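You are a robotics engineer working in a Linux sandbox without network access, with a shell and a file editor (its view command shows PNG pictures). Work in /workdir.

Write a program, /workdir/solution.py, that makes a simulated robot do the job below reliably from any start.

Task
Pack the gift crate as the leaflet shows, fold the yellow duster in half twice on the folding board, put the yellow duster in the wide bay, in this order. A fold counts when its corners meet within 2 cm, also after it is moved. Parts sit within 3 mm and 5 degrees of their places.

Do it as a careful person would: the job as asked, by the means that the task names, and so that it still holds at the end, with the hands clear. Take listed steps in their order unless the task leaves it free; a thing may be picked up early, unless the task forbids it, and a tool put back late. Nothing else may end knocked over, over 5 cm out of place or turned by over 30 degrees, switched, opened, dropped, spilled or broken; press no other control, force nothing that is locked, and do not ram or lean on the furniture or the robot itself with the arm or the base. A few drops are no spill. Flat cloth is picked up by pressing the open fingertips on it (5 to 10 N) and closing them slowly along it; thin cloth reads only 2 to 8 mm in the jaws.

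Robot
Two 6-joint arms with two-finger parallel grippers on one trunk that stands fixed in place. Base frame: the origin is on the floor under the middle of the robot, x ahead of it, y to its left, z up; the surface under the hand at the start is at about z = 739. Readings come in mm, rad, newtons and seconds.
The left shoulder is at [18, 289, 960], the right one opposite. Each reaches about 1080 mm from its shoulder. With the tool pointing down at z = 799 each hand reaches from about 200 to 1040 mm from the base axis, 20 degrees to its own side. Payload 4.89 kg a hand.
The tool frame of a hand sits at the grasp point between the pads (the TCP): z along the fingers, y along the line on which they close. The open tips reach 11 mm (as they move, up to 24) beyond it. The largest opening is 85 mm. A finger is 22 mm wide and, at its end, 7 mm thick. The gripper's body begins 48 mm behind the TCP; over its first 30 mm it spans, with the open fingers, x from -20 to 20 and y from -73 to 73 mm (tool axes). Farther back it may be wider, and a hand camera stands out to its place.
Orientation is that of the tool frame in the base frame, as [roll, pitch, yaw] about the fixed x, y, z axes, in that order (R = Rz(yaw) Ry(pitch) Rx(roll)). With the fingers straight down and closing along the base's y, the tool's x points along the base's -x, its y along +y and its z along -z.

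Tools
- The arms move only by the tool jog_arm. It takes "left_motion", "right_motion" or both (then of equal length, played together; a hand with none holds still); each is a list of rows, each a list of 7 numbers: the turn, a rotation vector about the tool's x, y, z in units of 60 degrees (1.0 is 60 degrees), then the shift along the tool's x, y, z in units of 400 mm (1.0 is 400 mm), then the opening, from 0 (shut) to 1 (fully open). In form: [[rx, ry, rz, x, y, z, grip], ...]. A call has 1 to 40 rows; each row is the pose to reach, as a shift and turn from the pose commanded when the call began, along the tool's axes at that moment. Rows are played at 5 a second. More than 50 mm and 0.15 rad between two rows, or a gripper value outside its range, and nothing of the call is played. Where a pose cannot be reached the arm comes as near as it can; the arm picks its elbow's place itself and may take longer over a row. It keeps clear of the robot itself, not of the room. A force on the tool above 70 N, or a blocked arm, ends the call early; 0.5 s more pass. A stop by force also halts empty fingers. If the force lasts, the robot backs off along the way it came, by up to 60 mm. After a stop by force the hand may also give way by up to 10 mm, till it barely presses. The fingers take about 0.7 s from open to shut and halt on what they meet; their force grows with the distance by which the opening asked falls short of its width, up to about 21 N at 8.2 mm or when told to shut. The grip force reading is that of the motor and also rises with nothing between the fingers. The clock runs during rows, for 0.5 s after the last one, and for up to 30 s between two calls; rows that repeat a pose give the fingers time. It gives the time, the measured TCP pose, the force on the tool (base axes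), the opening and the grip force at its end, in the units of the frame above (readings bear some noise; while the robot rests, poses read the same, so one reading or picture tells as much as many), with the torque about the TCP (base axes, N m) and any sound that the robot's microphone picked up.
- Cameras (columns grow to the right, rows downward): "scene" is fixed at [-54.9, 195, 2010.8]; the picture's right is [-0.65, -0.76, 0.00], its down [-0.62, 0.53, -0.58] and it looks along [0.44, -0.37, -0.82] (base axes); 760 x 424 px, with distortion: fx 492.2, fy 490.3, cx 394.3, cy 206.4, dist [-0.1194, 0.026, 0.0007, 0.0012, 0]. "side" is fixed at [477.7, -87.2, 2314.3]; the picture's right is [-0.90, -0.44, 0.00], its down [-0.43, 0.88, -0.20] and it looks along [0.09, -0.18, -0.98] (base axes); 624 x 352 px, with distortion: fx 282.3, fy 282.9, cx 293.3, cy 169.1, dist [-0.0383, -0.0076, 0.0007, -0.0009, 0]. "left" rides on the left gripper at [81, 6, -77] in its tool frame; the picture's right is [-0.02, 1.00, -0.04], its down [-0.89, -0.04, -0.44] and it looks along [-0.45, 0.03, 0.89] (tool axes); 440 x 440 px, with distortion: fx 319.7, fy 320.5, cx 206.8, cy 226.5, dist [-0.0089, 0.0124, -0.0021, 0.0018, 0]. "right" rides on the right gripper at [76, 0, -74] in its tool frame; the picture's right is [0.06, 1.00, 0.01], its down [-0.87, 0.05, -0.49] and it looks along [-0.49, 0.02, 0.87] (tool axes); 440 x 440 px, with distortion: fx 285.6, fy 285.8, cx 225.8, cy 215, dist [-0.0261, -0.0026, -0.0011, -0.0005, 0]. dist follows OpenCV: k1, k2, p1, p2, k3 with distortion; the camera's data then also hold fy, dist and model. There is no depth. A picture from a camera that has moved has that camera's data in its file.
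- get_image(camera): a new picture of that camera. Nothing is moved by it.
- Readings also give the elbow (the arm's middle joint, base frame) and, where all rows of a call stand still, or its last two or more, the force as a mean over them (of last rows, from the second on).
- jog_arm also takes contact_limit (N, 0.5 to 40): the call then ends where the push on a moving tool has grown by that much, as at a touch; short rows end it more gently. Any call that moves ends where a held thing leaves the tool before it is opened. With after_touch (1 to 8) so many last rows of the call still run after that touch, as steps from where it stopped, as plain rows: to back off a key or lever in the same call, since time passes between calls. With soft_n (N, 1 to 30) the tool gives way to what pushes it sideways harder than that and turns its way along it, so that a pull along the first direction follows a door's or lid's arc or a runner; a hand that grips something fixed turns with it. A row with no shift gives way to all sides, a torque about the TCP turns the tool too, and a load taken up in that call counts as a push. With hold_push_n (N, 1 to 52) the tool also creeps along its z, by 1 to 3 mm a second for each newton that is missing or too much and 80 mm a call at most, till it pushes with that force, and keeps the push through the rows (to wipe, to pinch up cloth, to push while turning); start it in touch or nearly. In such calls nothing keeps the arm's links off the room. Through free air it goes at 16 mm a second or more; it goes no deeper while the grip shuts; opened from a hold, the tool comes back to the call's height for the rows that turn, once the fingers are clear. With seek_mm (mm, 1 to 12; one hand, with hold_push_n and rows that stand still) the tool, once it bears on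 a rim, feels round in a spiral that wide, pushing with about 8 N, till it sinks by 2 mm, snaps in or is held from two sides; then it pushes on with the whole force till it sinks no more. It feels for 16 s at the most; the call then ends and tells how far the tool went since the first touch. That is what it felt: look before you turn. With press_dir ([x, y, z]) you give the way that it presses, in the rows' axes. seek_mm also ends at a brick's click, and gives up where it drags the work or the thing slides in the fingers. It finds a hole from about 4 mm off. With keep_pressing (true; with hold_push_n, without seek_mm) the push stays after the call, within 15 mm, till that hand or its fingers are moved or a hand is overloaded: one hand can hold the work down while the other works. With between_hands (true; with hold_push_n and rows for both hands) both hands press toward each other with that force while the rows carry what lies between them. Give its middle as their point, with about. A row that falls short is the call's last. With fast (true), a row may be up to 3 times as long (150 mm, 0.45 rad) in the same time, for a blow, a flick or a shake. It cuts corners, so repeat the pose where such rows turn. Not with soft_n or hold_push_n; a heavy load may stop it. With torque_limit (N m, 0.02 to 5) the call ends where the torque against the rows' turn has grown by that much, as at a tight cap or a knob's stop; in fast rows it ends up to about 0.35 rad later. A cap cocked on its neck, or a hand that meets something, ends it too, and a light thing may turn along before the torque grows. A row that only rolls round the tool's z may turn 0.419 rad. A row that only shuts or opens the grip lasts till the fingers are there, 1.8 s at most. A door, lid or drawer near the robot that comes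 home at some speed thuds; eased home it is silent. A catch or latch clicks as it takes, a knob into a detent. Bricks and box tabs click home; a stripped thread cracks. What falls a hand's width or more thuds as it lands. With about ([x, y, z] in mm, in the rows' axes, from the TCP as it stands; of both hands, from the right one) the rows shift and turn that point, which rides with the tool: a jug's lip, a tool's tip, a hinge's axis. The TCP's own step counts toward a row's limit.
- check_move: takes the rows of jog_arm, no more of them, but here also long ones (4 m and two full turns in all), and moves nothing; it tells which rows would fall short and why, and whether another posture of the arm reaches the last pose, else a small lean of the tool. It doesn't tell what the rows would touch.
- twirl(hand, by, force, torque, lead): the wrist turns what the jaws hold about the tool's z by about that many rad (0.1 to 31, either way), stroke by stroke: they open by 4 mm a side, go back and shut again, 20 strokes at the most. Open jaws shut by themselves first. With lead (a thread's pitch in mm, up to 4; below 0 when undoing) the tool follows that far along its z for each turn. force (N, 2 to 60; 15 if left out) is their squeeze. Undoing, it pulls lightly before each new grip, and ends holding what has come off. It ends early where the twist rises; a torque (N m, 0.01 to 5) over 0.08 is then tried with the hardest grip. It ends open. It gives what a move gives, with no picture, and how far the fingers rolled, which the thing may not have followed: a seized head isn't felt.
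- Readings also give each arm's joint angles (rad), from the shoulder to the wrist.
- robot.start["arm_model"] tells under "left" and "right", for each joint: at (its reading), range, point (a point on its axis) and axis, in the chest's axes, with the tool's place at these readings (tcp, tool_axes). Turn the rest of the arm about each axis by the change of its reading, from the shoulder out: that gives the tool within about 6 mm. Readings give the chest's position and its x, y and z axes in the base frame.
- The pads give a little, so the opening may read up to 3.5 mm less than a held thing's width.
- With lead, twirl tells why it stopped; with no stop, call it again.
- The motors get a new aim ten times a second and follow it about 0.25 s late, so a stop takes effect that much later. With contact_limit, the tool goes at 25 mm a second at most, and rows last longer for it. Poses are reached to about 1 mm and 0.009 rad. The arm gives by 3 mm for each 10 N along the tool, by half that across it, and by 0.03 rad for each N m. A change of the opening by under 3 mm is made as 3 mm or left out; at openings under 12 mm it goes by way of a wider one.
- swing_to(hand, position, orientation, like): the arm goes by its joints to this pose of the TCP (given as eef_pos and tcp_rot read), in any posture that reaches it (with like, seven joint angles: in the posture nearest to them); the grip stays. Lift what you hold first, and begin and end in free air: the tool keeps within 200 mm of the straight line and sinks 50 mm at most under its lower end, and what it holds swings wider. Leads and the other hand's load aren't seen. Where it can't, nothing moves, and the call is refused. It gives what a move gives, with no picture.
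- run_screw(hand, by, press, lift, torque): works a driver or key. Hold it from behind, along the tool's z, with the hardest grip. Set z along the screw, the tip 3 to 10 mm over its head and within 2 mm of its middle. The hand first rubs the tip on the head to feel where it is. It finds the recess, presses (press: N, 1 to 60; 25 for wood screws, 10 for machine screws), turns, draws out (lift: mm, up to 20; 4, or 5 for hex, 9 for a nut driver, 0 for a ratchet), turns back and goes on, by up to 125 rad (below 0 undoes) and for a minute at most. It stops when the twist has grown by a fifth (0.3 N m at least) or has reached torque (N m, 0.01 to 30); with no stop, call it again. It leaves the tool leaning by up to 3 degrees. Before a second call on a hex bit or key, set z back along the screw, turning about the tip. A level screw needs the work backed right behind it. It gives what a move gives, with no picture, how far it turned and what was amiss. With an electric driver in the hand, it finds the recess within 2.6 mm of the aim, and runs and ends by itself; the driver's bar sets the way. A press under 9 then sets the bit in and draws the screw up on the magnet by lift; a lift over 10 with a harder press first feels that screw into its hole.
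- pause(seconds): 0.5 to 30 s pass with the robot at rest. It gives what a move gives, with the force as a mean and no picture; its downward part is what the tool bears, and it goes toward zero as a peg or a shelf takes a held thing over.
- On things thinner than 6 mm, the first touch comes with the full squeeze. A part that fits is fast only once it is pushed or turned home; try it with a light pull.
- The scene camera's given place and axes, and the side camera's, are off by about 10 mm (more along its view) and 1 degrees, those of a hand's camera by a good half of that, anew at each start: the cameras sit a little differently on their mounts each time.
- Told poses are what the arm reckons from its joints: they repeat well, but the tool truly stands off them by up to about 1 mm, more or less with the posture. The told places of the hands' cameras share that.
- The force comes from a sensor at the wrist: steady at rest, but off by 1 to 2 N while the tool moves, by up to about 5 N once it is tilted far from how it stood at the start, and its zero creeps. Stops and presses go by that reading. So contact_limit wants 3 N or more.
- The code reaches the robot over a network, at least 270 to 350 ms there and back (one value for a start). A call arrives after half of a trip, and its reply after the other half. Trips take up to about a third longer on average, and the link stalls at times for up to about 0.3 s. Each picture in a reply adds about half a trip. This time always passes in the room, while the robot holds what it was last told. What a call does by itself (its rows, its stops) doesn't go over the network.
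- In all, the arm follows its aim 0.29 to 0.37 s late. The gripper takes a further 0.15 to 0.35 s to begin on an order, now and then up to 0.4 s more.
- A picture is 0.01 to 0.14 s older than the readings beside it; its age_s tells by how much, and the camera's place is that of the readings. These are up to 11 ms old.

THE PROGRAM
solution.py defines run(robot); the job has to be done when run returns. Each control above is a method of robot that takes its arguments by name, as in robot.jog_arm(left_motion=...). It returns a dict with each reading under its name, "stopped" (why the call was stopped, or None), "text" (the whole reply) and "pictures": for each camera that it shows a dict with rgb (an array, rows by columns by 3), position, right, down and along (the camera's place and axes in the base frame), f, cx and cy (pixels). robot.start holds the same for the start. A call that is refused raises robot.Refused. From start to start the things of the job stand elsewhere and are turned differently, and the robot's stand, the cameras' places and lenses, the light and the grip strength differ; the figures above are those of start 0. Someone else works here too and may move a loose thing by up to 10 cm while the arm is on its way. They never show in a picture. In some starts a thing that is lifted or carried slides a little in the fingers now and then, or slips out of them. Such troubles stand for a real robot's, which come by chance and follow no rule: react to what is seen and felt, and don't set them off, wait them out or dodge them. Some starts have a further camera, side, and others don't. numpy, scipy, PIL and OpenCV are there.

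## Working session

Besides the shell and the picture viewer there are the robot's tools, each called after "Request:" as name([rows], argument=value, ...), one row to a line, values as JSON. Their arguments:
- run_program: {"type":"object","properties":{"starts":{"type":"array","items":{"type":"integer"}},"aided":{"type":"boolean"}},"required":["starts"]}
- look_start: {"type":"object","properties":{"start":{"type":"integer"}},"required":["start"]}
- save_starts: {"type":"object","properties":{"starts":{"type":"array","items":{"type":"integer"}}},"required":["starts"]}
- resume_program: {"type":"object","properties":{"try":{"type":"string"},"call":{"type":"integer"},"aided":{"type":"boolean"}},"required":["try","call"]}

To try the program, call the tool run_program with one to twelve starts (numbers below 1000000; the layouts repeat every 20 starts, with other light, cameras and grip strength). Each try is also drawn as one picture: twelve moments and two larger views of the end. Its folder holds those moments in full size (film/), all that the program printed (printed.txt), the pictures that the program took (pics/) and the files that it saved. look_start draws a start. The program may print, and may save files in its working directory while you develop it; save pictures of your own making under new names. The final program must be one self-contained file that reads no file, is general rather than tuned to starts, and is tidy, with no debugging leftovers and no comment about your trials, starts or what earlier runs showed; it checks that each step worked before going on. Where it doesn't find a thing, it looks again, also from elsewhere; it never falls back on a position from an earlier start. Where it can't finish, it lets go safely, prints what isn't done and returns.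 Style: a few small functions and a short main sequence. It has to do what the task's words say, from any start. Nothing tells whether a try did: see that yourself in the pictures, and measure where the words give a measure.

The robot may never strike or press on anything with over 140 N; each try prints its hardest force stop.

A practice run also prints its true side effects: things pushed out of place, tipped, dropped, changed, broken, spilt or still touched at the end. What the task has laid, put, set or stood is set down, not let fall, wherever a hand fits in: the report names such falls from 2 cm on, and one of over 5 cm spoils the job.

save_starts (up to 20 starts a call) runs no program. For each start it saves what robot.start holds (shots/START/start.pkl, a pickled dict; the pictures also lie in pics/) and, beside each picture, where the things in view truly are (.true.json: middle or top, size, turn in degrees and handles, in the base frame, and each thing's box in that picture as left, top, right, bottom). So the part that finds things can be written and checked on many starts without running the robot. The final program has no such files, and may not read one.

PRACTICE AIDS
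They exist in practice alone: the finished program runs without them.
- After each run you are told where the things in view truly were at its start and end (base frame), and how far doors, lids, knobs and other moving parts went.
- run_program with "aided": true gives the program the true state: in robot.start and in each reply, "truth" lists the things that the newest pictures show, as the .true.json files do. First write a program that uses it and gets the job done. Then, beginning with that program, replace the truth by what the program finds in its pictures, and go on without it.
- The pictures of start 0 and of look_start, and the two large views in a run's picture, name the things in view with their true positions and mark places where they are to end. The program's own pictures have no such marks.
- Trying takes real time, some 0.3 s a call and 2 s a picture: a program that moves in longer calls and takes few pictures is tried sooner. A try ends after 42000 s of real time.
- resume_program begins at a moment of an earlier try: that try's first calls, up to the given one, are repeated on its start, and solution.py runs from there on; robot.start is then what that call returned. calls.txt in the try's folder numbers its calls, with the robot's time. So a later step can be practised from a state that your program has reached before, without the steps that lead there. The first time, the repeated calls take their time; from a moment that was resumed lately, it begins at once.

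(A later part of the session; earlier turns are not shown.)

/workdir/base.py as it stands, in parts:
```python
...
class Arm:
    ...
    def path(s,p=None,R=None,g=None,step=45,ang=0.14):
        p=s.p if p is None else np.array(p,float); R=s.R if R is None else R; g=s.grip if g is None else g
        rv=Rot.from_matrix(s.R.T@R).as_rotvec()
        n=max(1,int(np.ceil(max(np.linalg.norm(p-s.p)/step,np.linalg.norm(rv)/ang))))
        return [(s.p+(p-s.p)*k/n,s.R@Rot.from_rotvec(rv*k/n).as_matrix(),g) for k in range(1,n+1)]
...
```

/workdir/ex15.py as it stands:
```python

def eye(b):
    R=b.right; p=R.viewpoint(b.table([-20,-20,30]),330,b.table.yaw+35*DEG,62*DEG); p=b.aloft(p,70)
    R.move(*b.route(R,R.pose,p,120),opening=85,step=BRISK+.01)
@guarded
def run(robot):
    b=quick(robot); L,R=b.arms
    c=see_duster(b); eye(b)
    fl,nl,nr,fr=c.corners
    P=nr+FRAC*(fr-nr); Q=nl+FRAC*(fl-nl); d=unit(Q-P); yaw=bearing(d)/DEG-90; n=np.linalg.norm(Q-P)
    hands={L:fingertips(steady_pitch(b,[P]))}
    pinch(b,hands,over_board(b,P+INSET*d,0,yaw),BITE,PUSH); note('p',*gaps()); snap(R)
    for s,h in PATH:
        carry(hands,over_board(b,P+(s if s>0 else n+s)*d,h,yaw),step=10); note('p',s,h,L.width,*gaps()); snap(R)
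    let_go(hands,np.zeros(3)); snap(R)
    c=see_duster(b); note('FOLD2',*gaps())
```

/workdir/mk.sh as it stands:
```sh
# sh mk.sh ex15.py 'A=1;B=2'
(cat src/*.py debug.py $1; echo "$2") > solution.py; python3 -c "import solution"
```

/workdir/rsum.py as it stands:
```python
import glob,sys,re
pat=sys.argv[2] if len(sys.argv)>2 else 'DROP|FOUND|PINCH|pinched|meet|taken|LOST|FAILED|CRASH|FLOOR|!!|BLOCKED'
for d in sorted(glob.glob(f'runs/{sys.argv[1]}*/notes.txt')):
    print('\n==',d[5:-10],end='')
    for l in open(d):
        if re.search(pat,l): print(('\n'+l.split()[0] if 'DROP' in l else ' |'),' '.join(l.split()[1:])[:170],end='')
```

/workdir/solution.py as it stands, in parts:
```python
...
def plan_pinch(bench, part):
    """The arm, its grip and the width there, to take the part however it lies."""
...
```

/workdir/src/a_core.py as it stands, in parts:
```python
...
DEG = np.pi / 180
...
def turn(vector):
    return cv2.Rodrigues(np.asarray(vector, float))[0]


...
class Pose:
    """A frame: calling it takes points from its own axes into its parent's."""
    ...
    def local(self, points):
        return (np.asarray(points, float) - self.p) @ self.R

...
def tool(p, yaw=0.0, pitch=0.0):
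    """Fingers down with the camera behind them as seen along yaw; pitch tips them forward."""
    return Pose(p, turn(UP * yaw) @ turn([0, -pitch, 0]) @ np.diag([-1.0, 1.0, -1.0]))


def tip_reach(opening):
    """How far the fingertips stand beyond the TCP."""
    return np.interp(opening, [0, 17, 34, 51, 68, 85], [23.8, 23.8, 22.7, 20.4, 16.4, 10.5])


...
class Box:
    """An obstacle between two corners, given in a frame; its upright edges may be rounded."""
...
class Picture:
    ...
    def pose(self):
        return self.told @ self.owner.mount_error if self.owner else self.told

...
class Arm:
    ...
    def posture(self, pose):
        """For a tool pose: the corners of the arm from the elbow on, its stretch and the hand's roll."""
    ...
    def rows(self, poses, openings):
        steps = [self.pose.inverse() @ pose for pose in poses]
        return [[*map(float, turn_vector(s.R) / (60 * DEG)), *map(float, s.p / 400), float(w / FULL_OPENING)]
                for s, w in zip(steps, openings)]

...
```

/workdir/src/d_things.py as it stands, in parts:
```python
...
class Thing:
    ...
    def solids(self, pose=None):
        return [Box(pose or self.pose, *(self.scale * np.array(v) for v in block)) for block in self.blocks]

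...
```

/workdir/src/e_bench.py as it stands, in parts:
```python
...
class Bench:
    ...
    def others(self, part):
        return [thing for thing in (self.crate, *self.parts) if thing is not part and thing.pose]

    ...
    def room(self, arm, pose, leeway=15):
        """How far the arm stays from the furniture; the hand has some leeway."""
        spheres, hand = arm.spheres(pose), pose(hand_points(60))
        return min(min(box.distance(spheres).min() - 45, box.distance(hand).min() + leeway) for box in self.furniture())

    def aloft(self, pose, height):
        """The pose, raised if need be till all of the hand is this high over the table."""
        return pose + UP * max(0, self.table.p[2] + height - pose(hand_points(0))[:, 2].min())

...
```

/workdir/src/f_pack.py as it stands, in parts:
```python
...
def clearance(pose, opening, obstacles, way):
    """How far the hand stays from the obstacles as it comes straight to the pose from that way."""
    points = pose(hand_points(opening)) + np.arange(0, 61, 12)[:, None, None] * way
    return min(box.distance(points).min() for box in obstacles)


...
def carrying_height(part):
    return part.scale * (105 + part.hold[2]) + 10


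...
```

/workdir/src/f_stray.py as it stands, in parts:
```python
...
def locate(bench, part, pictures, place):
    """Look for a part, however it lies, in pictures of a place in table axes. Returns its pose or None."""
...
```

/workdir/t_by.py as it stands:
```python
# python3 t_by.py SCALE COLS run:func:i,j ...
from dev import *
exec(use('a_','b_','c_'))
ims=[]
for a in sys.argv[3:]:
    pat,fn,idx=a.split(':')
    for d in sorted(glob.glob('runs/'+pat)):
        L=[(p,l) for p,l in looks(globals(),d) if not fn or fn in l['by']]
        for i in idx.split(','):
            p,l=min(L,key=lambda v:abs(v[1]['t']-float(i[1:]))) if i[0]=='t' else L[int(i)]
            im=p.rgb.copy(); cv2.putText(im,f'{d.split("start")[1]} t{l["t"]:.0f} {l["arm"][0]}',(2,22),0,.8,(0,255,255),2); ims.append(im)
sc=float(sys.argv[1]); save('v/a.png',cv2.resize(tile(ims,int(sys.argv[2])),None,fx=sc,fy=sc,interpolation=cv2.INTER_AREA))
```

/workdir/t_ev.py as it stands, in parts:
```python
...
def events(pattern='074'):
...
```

Request:
run_program(starts=[3,5,6], aided=true)

```text
start 3: the program ran to its end; ended at 1194 s after 599 calls; force stops 0; side effects: none; picture: runs/075_start3/film.png
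truly, at the start (base frame, mm): long pale divider middle [584.0, -97.0, 767.0], turned -84.0 degrees; short dark divider middle [616.0, -94.0, 767.0], turned -84.0 degrees; long pale divider middle [712.0, -84.0, 767.0], turned -84.0 degrees; short dark divider middle [648.0, -90.0, 767.0], turned -84.0 degrees; name board middle [680.0, -87.0, 767.0], turned -84.0 degrees; feed bottle middle [511.0, -72.0, 785.0], turned -146.0 degrees; twine spool middle [452.0, -74.0, 774.0], turned -22.0 degrees; oil bottle middle [380.0, -57.0, 785.0], turned 131.0 degrees; seedling pot middle [538.0, -181.0, 773.0], turned 64.0 degrees; wax jar middle [444.0, -208.0, 773.0], turned 36.0 degrees; seedling pot middle [389.0, -124.0, 773.0], turned 104.0 degrees; yellow duster middle [515.0, 427.0, 766.0], its own corners [[591.0, 508.0, 758.0], [596.0, 433.0, 765.0], [417.0, 363.0, 749.0], [501.0, 491.0, 772.0]], 31% lying open; folding board top [493.0, 406.0, 749.0], turned -84.0 degrees; wide bay top [455.0, 139.0, 749.0], turned -94.0 degrees; leaflet middle [857.0, 157.0, 883.0], turned -76.0 degrees; gift crate middle [510.0, 136.0, 766.0], turned -94.0 degrees
truly, at the end (base frame, mm): long pale divider middle [594.0, 130.0, 768.0], turned -93.0 degrees; short dark divider middle [616.0, -94.0, 767.0], turned -82.0 degrees; long pale divider middle [539.0, 134.0, 768.0], turned 87.0 degrees; short dark divider middle [648.0, -91.0, 767.0], turned -85.0 degrees; name board middle [680.0, -87.0, 767.0], turned -84.0 degrees; feed bottle middle [510.0, -78.0, 785.0], turned -155.0 degrees; twine spool middle [621.0, 129.0, 779.0], turned -136.0 degrees; oil bottle middle [380.0, -57.0, 785.0], turned 131.0 degrees; seedling pot middle [535.0, -182.0, 773.0], turned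 65.0 degrees; wax jar middle [567.0, 132.0, 778.0], turned 41.0 degrees; seedling pot middle [570.0, 185.0, 779.0], turned 87.0 degrees; yellow duster middle [515.0, 427.0, 766.0], its own corners [[591.0, 508.0, 758.0], [596.0, 433.0, 765.0], [417.0, 363.0, 749.0], [501.0, 491.0, 772.0]], 31% lying open; folding board top [493.0, 406.0, 749.0], turned -84.0 degrees; wide bay top [455.0, 139.0, 749.0], turned -93.0 degrees; gift crate middle [510.0, 135.0, 766.0], turned -93.0 degrees; leaflet middle [857.0, 157.0, 883.0], turned -76.0 degrees

start 5: the program ran to its end; ended at 1237 s after 604 calls; force stops 0; side effects: none; picture: runs/075_start5/film.png
truly, at the start (base frame, mm): long pale divider middle [789.0, -18.0, 760.0], turned -80.0 degrees; short dark divider middle [718.0, -25.0, 760.0], turned -80.0 degrees; long pale divider middle [824.0, -5.0, 760.0], turned -80.0 degrees; short dark divider middle [753.0, -18.0, 760.0], turned -80.0 degrees; name board middle [680.0, -22.0, 760.0], turned -80.0 degrees; feed bottle middle [535.0, -170.0, 780.0], turned -139.0 degrees; twine spool middle [580.0, 24.0, 767.0], turned 9.0 degrees; oil bottle middle [595.0, -165.0, 780.0], turned -175.0 degrees; seedling pot middle [743.0, -146.0, 767.0], turned 96.0 degrees; wax jar middle [497.0, -95.0, 766.0], turned 161.0 degrees; seedling pot middle [489.0, 10.0, 767.0], turned 162.0 degrees; yellow duster middle [531.0, 472.0, 757.0], its own corners [[613.0, 556.0, 755.0], [616.0, 508.0, 742.0], [429.0, 402.0, 740.0], [529.0, 533.0, 749.0]], 31% lying open; folding board top [560.0, 465.0, 739.0], turned -80.0 degrees; wide bay top [527.0, 184.0, 740.0], turned -80.0 degrees; gift crate middle [588.0, 195.0, 759.0], turned -80.0 degrees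; wooden pot middle [946.0, -293.0, 1205.0], turned -77.0 degrees
truly, at the end (base frame, mm): long pale divider middle [619.0, 205.0, 761.0], turned -79.0 degrees; short dark divider middle [718.0, -25.0, 760.0], turned -80.0 degrees; long pale divider middle [856.0, -6.0, 745.0], turned -89.0 degrees; short dark divider middle [753.0, -18.0, 760.0], turned -80.0 degrees; name board middle [680.0, -22.0, 760.0], turned -80.0 degrees; feed bottle middle [535.0, -170.0, 780.0], turned -139.0 degrees; twine spool middle [584.0, 191.0, 762.0], turned -80.0 degrees; oil bottle middle [595.0, -165.0, 780.0], turned -175.0 degrees; seedling pot middle [743.0, -146.0, 767.0], turned 96.0 degrees; wax jar middle [652.0, 220.0, 763.0], turned -78.0 degrees; seedling pot middle [636.0, 271.0, 773.0], turned 102.0 degrees; yellow duster middle [531.0, 472.0, 757.0], its own corners [[613.0, 556.0, 755.0], [616.0, 508.0, 742.0], [429.0, 402.0, 740.0], [529.0, 533.0, 749.0]], 31% lying open; folding board top [560.0, 465.0, 739.0], turned -80.0 degrees; wide bay top [526.0, 186.0, 740.0], turned -79.0 degrees; gift crate middle [586.0, 198.0, 759.0], turned -79.0 degrees

start 6: the program ran to its end; ended at 1008 s after 492 calls; force stops 0; side effects: none; picture: runs/075_start6/film.png
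truly, at the start (base frame, mm): long pale divider middle [706.0, -343.0, 772.0], turned -98.0 degrees; short dark divider middle [632.0, -332.0, 772.0], turned -98.0 degrees; long pale divider middle [743.0, -348.0, 772.0], turned -98.0 degrees; short dark divider middle [669.0, -337.0, 772.0], turned -98.0 degrees; name board middle [595.0, -326.0, 772.0], turned -98.0 degrees; feed bottle middle [498.0, -251.0, 794.0], turned -137.0 degrees; twine spool middle [408.0, -335.0, 780.0], turned 154.0 degrees; oil bottle middle [444.0, -272.0, 794.0], turned 169.0 degrees; seedling pot middle [496.0, -358.0, 780.0], turned -133.0 degrees; wax jar middle [400.0, -399.0, 779.0], turned 157.0 degrees; seedling pot middle [648.0, -462.0, 780.0], turned 82.0 degrees; yellow duster middle [616.0, 173.0, 767.0], its own corners [[714.0, 225.0, 756.0], [708.0, 145.0, 758.0], [495.0, 153.0, 751.0], [634.0, 237.0, 770.0]], 31% lying open; folding board top [641.0, 182.0, 751.0], turned -98.0 degrees; wide bay top [528.0, -111.0, 752.0], turned -99.0 degrees; wooden pot middle [763.0, -659.0, 1218.0], turned -96.0 degrees; gift crate middle [590.0, -121.0, 771.0], turned -99.0 degrees
truly, at the end (base frame, mm): long pale divider middle [668.0, -127.0, 773.0], turned 80.0 degrees; short dark divider middle [632.0, -332.0, 772.0], turned -98.0 degrees; long pale divider middle [607.0, -117.0, 773.0], turned -101.0 degrees; short dark divider middle [669.0, -337.0, 772.0], turned -98.0 degrees; name board middle [595.0, -327.0, 772.0], turned -97.0 degrees; feed bottle middle [498.0, -249.0, 794.0], turned -137.0 degrees; twine spool middle [700.0, -133.0, 787.0], turned -133.0 degrees; oil bottle middle [441.0, -271.0, 794.0], turned 168.0 degrees; seedling pot middle [649.0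, -63.0, 786.0], turned -11.0 degrees; wax jar middle [639.0, -123.0, 786.0], turned -133.0 degrees; seedling pot middle [648.0, -462.0, 780.0], turned 82.0 degrees; yellow duster middle [616.0, 173.0, 767.0], its own corners [[713.0, 225.0, 756.0], [708.0, 145.0, 758.0], [495.0, 152.0, 751.0], [636.0, 237.0, 771.0]], 32% lying open; folding board top [641.0, 182.0, 751.0], turned -98.0 degrees; wide bay top [511.0, -99.0, 752.0], turned -101.0 degrees; gift crate middle [573.0, -111.0, 771.0], turned -101.0 degrees; leaflet middle [938.0, -231.0, 871.0], turned -105.0 degrees
```

```bash
cd /workdir && python3 rsum.py 075
```

```text
== 075_start3
123 DROP long divider | FOUND long divider 121 (-1.0 -0.0 0.7 y-0 t122) | PINCH -1.5 | !! left the arm fell short [ 3.9 0.5 11.7] move stand_up | pinched left 37.0 15.0 [ -0.05 6.05 -10.87] -0.98 [ -0. -18.13 11.89] (-1.3 3.6 11.6 y-0 t135) | !! left the arm fell short [ -2.3 0. -14.6] move withdraw | FOUND long divider 9 (-1.2 2.9 0.6 y-0 t180) | FOUND long divider 16 (-1.9 5.2 1.0 y-0 t180) | FOUND long divider 1 (0.4 -0.5 0.3 y-0 t180) | FOUND long divider 179 (-0.4 -0.3 0.4 y-0 t180) | PINCH 10.8 | pinched left 5.0 4.8 [-0.57 -0.46 -0.07] -0.87 [-35.12 0. 0.48] (0.0 0.2 0.8 y-0 t179) | meet (-0.3 -0.0 0.9 y-0 t75) | taken 4.8 (-0.3 -0.3 0.8 y0 t76)
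569 DROP long divider | FOUND long divider 92 (0.4 0.3 -0.2 y0 t90) | PINCH 17.0 | pinched left 37.0 36.7 [-0.32 0.08 -0.33] -1.0 [22.76 13.3 18.49] (0.1 0.1 -0.1 y1 t91) | meet (0.1 -1.3 0.1 y2 t45) | taken 4.8 (0.0 0.6 0.0 y0 t45)
772 DROP twine spool | FOUND twine spool 91 (0.4 -1.1 0.3 y-0 t90) | PINCH 17.2 | pinched left 39.4 39.4 [-0.9 0.29 -0.29] -0.99 [-6.49 11.24 8.53] (0.3 -1.6 -0.6 y-0 t90) | meet (0.4 -1.4 -0.7 y0 t45) | taken 39.1 (-0.3 0.6 -0.7 y0 t43)
990 DROP seedling pot | FOUND seedling pot 0 (-0.6 0.4 0.0 y-1 t0)
1102 DROP wax jar | FOUND wax jar 1 (-0.1 -1.1 0.5 y0 t0)
== 075_start5
130 DROP long divider | FOUND long divider 118 (-1.2 0.6 -0.1 y-0 t116) | PINCH -inf | FAILED no hand gets at the long divider
198 DROP long divider | FOUND long divider 11 (-0.9 -0.1 1.1 y-0 t11) | PINCH 21.9 | pinched right 5.6 5.1 [-0.33 -0.19 0.55] -1.0 [29.22 0. 34.92] (-1.0 0.2 1.7 y-0 t11)
363 DROP twine spool | FOUND twine spool 90 (-0.5 -0.2 -0.1 y-0 t90) | PINCH 15.5 | pinched right 43.9 43.5 [ 0.32 -1.11 -0.2 ] -0.95 [-11.53 3.09 57.15] (0.0 0.7 0.1 y-0 t90) | meet (-0.0 0.7 -0.5 y0 t143) | taken 68.8 (131.5 -27.8 -74.7 y0 t90) | LOST | FOUND twine spool 90 (-0.3 -0.3 -0.4 y-0 t90) | PINCH 18.1 | pinched left 43.9 39.2 [ 0.63 -0.99 0.34] -1.0 [-8.74 -8.74 24.33] (-0.7 -0.3 -1.1 y-0 t90) | meet (0.7 -0.3 0.7 y0 t135) | taken 43.5 (-1.1 -0.3 0.7 y0 t135) | FOUND seedling pot 1 (0.8 0.2 0.9 y-1 t0)
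813 DROP wax jar | FOUND wax jar 87 (-0.3 1.1 0.8 y0 t89) | PINCH -8.2 | pinched right 45.8 0.0 [ 0.01 0.37 -45.01] -0.71 [ 8.56 8.56 39.14] (-32.5 -32.4 0.4 y0 t89) | FOUND wax jar 87 (1.1 -0.0 -0.3 y0 t89) | PINCH -5.3 | !! left stopped in row 1 (left hand): the held thing left the tool; the commanded pose is now the measured one [ 3.6 -4.6 18.5] move stand_up | pinched left 45.8 0.0 [ 6.96 6.73 -57.04] -0.75 [15.14 -4.06 63. ] (-46.7 21.9 -23.7 y0 t89) | FOUND wax jar 3 (-4.1 -56.9 -7.6 y-0 t89) | BLOCKED (-6.7 9.8 -53.1 y-0 t89) | BLOCKED (-7.3 9.8 -53.2 y-0 t89) | BLOCKED (-6.6 9.8 -53.1 y-0 t89) | BLOCKED (-7.2 10.0 -52.8 y-0 t89) | BLOCKED (-6.8 9.9 -53.2 y-0 t89) | !! left stopped in row 24 (left hand): the held thing left the tool; the commanded pose is now the measured one [ 0.93 0.36 17.39] move touch_down | FAILED the wax jar does not go in
== 075_start6
117 DROP long divider | FOUND long divider 90 (-0.9 -0.3 0.1 y-1 t89) | PINCH 9.2 | !! right stopped in row 1 (right hand): the held thing left the tool; the commanded pose is now the measured one [-0.6 0.1 -1.1] move stand_up | pinched right 42.5 5.2 [0.27 0.23 0.22] -0.94 [29.42 11.39 17.12] (9.4 -11.0 5.4 y-7 t159) | FOUND long divider 155 (0.2 0.3 1.2 y-0 t156) | PINCH 13.6 | pinched left 5.7 5.2 [ 0.77 -0.06 0.21] -0.91 [ 0. -0. 0.47] (1.3 0.7 -0.2 y-0 t156) | !! left stopped in row 21 (left hand): the arm was blocked; the commanded pose is now the measured one [-1.34 22.5 14.32] move hand_over | meet (0.3 0.6 0.1 y7 t90) | !! left stopped in row 1 (right hand): the held thing left the tool; the commanded pose is now the measured one [-0.6 -0.3 0.1] move hand_over | taken 0.0 (-23.6 127.9 -13.0 y-45 t101) | LOST | FOUND long divider 100 (0.8 0.1 1.0 y-0 t101) | PINCH 17.1 | pinched right 42.5 42.5 [-0.69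 0.58 0.48] -0.98 [ 22.93 -12.12 21.27] (0.7 -0.1 0.9 y-0 t102) | meet (1.7 -0.9 0.5 y-1 t46) | taken 5.6 (1.4 0.7 -0.3 y1 t45) | REFOUND crate (-1.2 -0.5 -0.7 y-0 t0)
529 DROP long divider | FOUND long divider 16 (-0.6 6.2 0.0 y-0 t0)
647 DROP twine spool | FOUND twine spool 2 (-0.1 0.9 -0.6 y-0 t0)
757 DROP seedling pot | FOUND seedling pot 84 (-1.5 1.4 0.0 y-7 t86) | PINCH 18.3 | pinched right 44.2 44.5 [-0.05 0.93 -0.38] -0.99 [12.31 -0. 27.27] (-0.9 0.9 0.3 y-7 t86) | meet (-1.3 0.6 -0.1 y-0 t47) | taken 48.1 (-0.6 -0.1 -1.3 y-0 t47) | !! left None [6.19 9.84 0.71] move travel | >> left hand OOR: row 6 (row 6: the arm would meet the other arm; short by 11.0 mm and 0.035 rad) | !! left the arm fell short [ 8.21 0.05 70.18] move travel | >> left hand OOR: row 2 (row 2: the arm would meet the other arm; short by 70.0 mm and 0.035 rad) | !! left the arm fell short [ 8.55 0.54 124.26] move pick_up | >> left hand OOR: row 2 (row 2: the arm would meet the other arm; short by 5.0 mm and 0.0 rad) | !! left None [ 1.8 8.73 -1.66] move travel | >> left hand OOR: row 5 (row 5: the arm would meet the other arm; short by 9.0 mm and 0.122 rad) | !! right None [11.56 0.63 1.19] move travel | >> right hand OOR: row 4 (row 4: the arm would meet the robot's body; short by 12.0 mm and 0.052 rad) | FOUND wax jar 0 (-0.4 -0.2 -1.2 y0 t0)
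```

```bash
cd /workdir; awk '$1>=180 && $1<=460' runs/075_start3/notes.txt | grep -v cand | cut -c1-110; echo; awk '$1>=810 && $1<=960' runs/075_start6/notes.txt | grep -v -E 'cand|>>' | cut -c1-110; grep -n -E " 1(7[5-9]|8[0-9]|9[0-9])\.[0-9] " runs/075_start3/calls.txt | head -12 | cut -c1-200; sed -n 1,3p runs/075_start3/calls.txt | cut -c1-200
```

```text
191 !! left the arm fell short [ 3.9  0.5 11.7] move stand_up
191   pinched left 37.0 15.0 [ -0.05   6.05 -10.87] -0.98 [ -0.   -18.13  11.89] (-1.3 3.6 11.6 y-0 t135)
197 !! left the arm fell short [ -2.3   0.  -14.6] move withdraw
229 FOUND long divider 9 (-1.2 2.9 0.6 y-0 t180)
229 confirm 0.61 0.80 [-0.8  0.1 -0.4] (-0.4 0.1 0.0 y-0 t180)
229 PLAN long divider right 0
241 confirm 0.74 0.54 [ 0.8  0.2 -0. ] (-1.2 -0.2 0.0 y-0 t180)
241 confirm 0.69 0.40 [ 0.1 -0.  -0. ] (-1.3 -0.1 0.1 y-0 t180)
249 grip stopped in row 19 (right hand): the force on the tool changed by as much as was asked; the commanded 
288 FOUND long divider 16 (-1.9 5.2 1.0 y-0 t180)
288 confirm 0.61 0.83 [-1.4  0.1 -0.3] (-0.5 0.1 -0.1 y-0 t180)
288 PLAN long divider left 0
300 confirm 0.66 0.41 [-0.6 -0.3 -0. ] (0.1 0.4 -0.1 y-0 t180)
300 confirm 0.64 0.52 [-0.4  0.  -0. ] (0.5 0.4 -0.0 y-0 t180)
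308 grip stopped in row 19 (left hand): the force on the tool changed by as much as was asked; the commanded p
345 FOUND long divider 1 (0.4 -0.5 0.3 y-0 t180)
345 confirm 0.59 0.82 [ 0.  -0.  -0.5] (0.4 -0.1 0.1 y-0 t180)
345 PLAN long divider right 0
356 confirm 0.70 0.50 [-1.  -0.4 -0. ] (1.4 0.2 0.1 y-0 t180)
356 confirm 0.69 0.53 [-0.2  0.1 -0.1] (1.6 0.2 0.1 y-0 t180)
365 grip stopped in row 19 (right hand): the force on the tool changed by as much as was asked; the commanded 
406 FOUND long divider 179 (-0.4 -0.3 0.4 y-0 t180)
406 PINCH 10.8
430   pinched left 5.0 4.8 [-0.57 -0.46 -0.07] -0.87 [-35.12   0.     0.48] (0.0 0.2 0.8 y-0 t179)
434   second 14.5 [ 0.    0.   35.65]
453   meet (-0.3 -0.0 0.9 y-0 t75)

820   pinched right 44.2 44.5 [-0.05  0.93 -0.38] -0.99 [12.31 -0.   27.27] (-0.9 0.9 0.3 y-7 t86)
824   second 15.5 [ 0.    0.   68.33]
840   meet (-1.3 0.6 -0.1 y-0 t47)
853   taken 48.1 (-0.6 -0.1 -1.3 y-0 t47)
876 PLAN seedling pot left 0
880 confirm 0.74 0.85 [-0.4  1.  -0. ] (0.0 -0.3 0.7 y-1 t0)
880 confirm 0.86 0.82 [ 0. -0. -0.] (-0.0 -0.2 0.7 y-1 t0)
888 grip None 48.1 (-0.1 -0.2 0.3 y-1 t0)
896 crate 0.97 [-0.1  0.7 -0. ] (-1.3 -1.7 0.2 y-0 t0)
896 held 48.1 (0.9 -0.3 0.6 y-0 t1)
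898 crate 0.85 [-0.1  1.1  0. ] (-1.3 -2.1 0.1 y-0 t0)
898 held 48.1 (0.9 -0.8 1.1 y-0 t1)
906 down 0.4 (0.7 -1.5 0.3 y-1 t0)
915 crate 0.89 [0.9 1.  0.1] (-2.2 -2.0 0.1 y-0 t0)
915 confirm 1.20 0.88 [-0.4  1.   0. ] (0.9 -1.3 0.7 y-0 t0)
915 SET seedling pot [ 0.1 -0.5] 0.2 (1.0 0.6 0.6 y-0 t0)
919 !! left None [6.19 9.84 0.71] move travel
922 !! left the arm fell short [ 8.21  0.05 70.18] move travel
922 confirm 0.76 0.99 [-0.2 -0.1 -0. ] (-0.4 -0.3 -0.4 y-0 t0)
922 confirm 0.76 0.95 [-0.1 -0.  -0. ] (-0.4 -0.3 -0.4 y-0 t0)
925 !! left the arm fell short [  8.55   0.54 124.26] move pick_up
925 grip the arm fell short 63.2 (-6.5 -4.5 -124.7 y-0 t0)
940 !! left None [ 1.8   8.73 -1.66] move travel
954 !! right None [11.56  0.63  1.19] move travel
959 FOUND wax jar 0 (-0.4 -0.2 -1.2 y0 t0)
959 confirm 0.72 0.96 [ 0.1 -0.4  0.5] (-0.5 -0.1 -0.2 y0 t0)
959 PLAN wax jar right 0
100:100 183.2 s jog_arm
101:101 189.1 s jog_arm
102:102 191.4 s jog_arm
103:103 191.7 s get_image
104:104 194.9 s jog_arm
105:105 196.7 s jog_arm
106:106 198.1 s jog_arm
107:107 199.9 s jog_arm
1 1.8 s jog_arm
2 2.2 s get_image
3 4.9 s jog_arm
```

```bash
cd /workdir && python3 t_by.py 0.6 4 '075_start3:stand_up:0,1' '075_start5:hand_over:0,1' '075_start6:hand_over:0,1,4,5' '075_start5:stand_up:-2,-1' '075_start3:pick_up:2,3' 2>&1 | tail -3
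```

```text
(no output)
```

View /workdir/v/a.png

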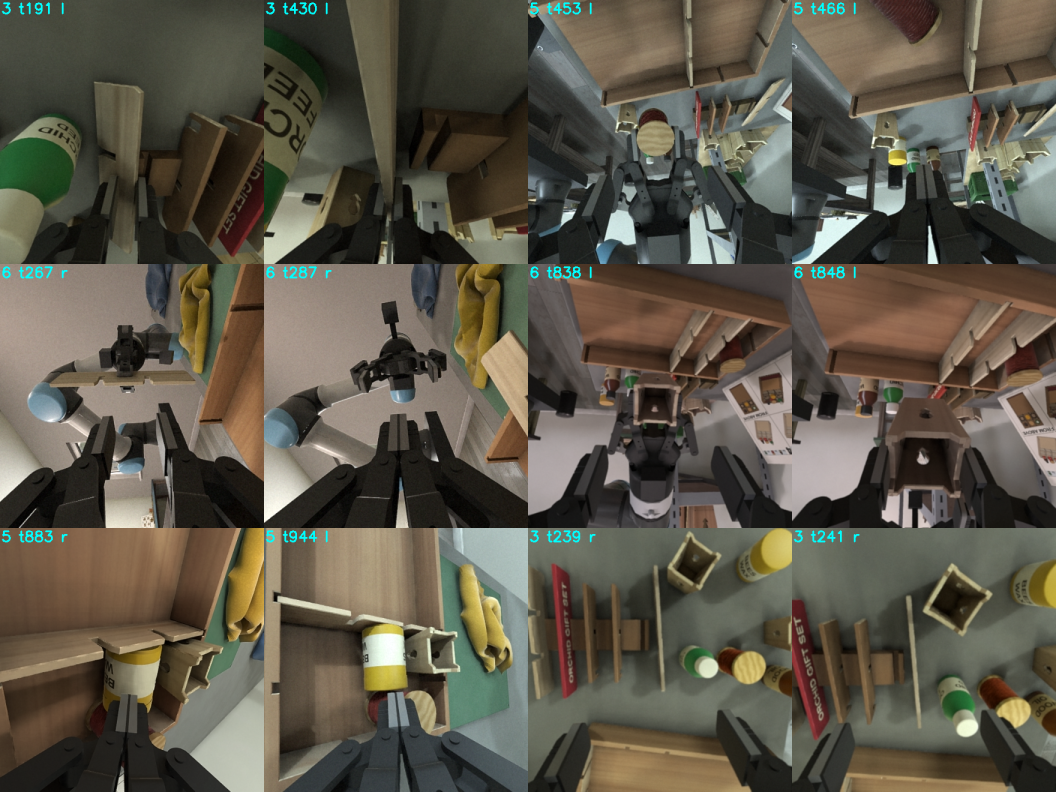

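```bash
cd /workdir && cat > /tmp/b.py <<'EOF'
import sys; sys.path.insert(0,'/workdir')
import t_ev
from t_ev import *
np.set_printoptions(precision=0,suppress=True)
for key,k,load in events('075'):
    if key!=(5,0): continue
    b,part,pics,T,e=load(vars(t_ev)); part.pose=locate(b,part,pics,b.table.local(e['lost'])); print(b.table.local(part.pose(part.middle)),part.pose(part.middle)); pickle.dump((part.pose.p,part.pose.R),open('/tmp/p5.pkl','wb'))
    obstacles=[box for o in b.others(part)+[b.rack] for box in o.solids()]+[Box(b.crate.pose,[-900,-900,-50],[900,900,-1])]; rows=[]
    for (point,axes,w,c),pitch in itertools.product(part.pinches,range(0,360,15)):
        w*=part.scale; pose=part.pose@Pose(part.scale*np.array(point),turn(np.radians(axes)))@tool([0,0,0],0,pitch*DEG)@Pose([0,0,3-tip_reach(w)])
        if pose.R[2,2]>-.6: continue
        for a in b.arms:
            over=b.aloft(pose,carrying_height(part)); g=clearance(pose,w+12,obstacles,-pose.R[:,2])
            if g>-8: rows.append((a.name[0],point[0],axes[0],pitch,'st',int(a.posture(pose)[1]),int(a.posture(over)[1]),'roll',round(a.posture(pose)[2],1),'room',int(b.room(a,pose,47)),int(b.room(a,over)),'gap',int(g)))
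    for n in 'lr':
        for r in sorted([r for r in rows if r[0]==n],key=lambda r:max(r[5],r[6],790)-790+max(0,25-min(r[10],r[11])))[:6]: print(*r)
EOF
python3 /tmp/b.py
```

```text
[ 204. -517.   10.] [854.  -5. 743.]
l -48 70 210 st 761 772 roll -1.3 room 31 76 gap 3
l -48 250 330 st 761 772 roll 1.9 room 31 76 gap 3
l -24 70 210 st 750 761 roll -1.3 room 26 72 gap -4
l -24 250 330 st 750 761 roll 1.9 room 26 72 gap -4
l 0 70 195 st 766 783 roll -1.3 room 28 73 gap -7
l 0 250 345 st 766 783 roll 1.9 room 28 73 gap -7
r -48 70 210 st 834 850 roll -2.0 room 29 29 gap 3
r -48 250 330 st 834 850 roll 1.1 room 29 29 gap 3
r 0 70 195 st 828 846 roll -2.0 room 19 19 gap -7
r 0 250 345 st 828 846 roll 1.2 room 19 19 gap -7
r 48 70 180 st 819 836 roll -1.9 room 7 7 gap 8
r 48 250 0 st 819 836 roll 1.2 room 7 7 gap 8
```

```bash
cd /workdir && cat > /tmp/b.py <<'EOF'
import sys; sys.path.insert(0,'/workdir')
import t_ev
from t_ev import *
for key,k,load in events('075'):
    if key!=(5,0): continue
    b,part,pics,T,e=load(vars(t_ev)); P=Pose(*pickle.load(open('/tmp/p5.pkl','rb'))); t_ev.note=print; print(np.degrees(np.arccos(P.R[2,2])))
    for dx in (0,3,6,10,20):
        part.pose=P+[dx,0,0]; plan_pinch(b,part)
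EOF
python3 /tmp/b.py; grep -n -B3 -A2 "PINCH -inf" runs/075_start5/notes.txt | cut -c1-200; grep -c "least_gap)" solution.py
```

```text
111.80969497683346
PINCH 5.4
PINCH 0.3
PINCH -0.1
PINCH -0.6
PINCH -inf
18-130 DROP long divider
19-168   cand [(0, None), ((1.5685388035194177), <<run_path>.Pose object at 0x7fdc8d597c50>), ((1.3486514060474954), <<run_path>.Pose object at 0x7fdc8d596810>)]
20-168 FOUND long divider 118 (-1.2 0.6 -0.1 y-0 t116)
21:168 PINCH -inf
22-168 FAILED no hand gets at the long divider
23-184 confirm 0.74 0.97 [ 0.4 -0.2  0. ] (-1.3 0.3 0.7 y0 t0)
1
```

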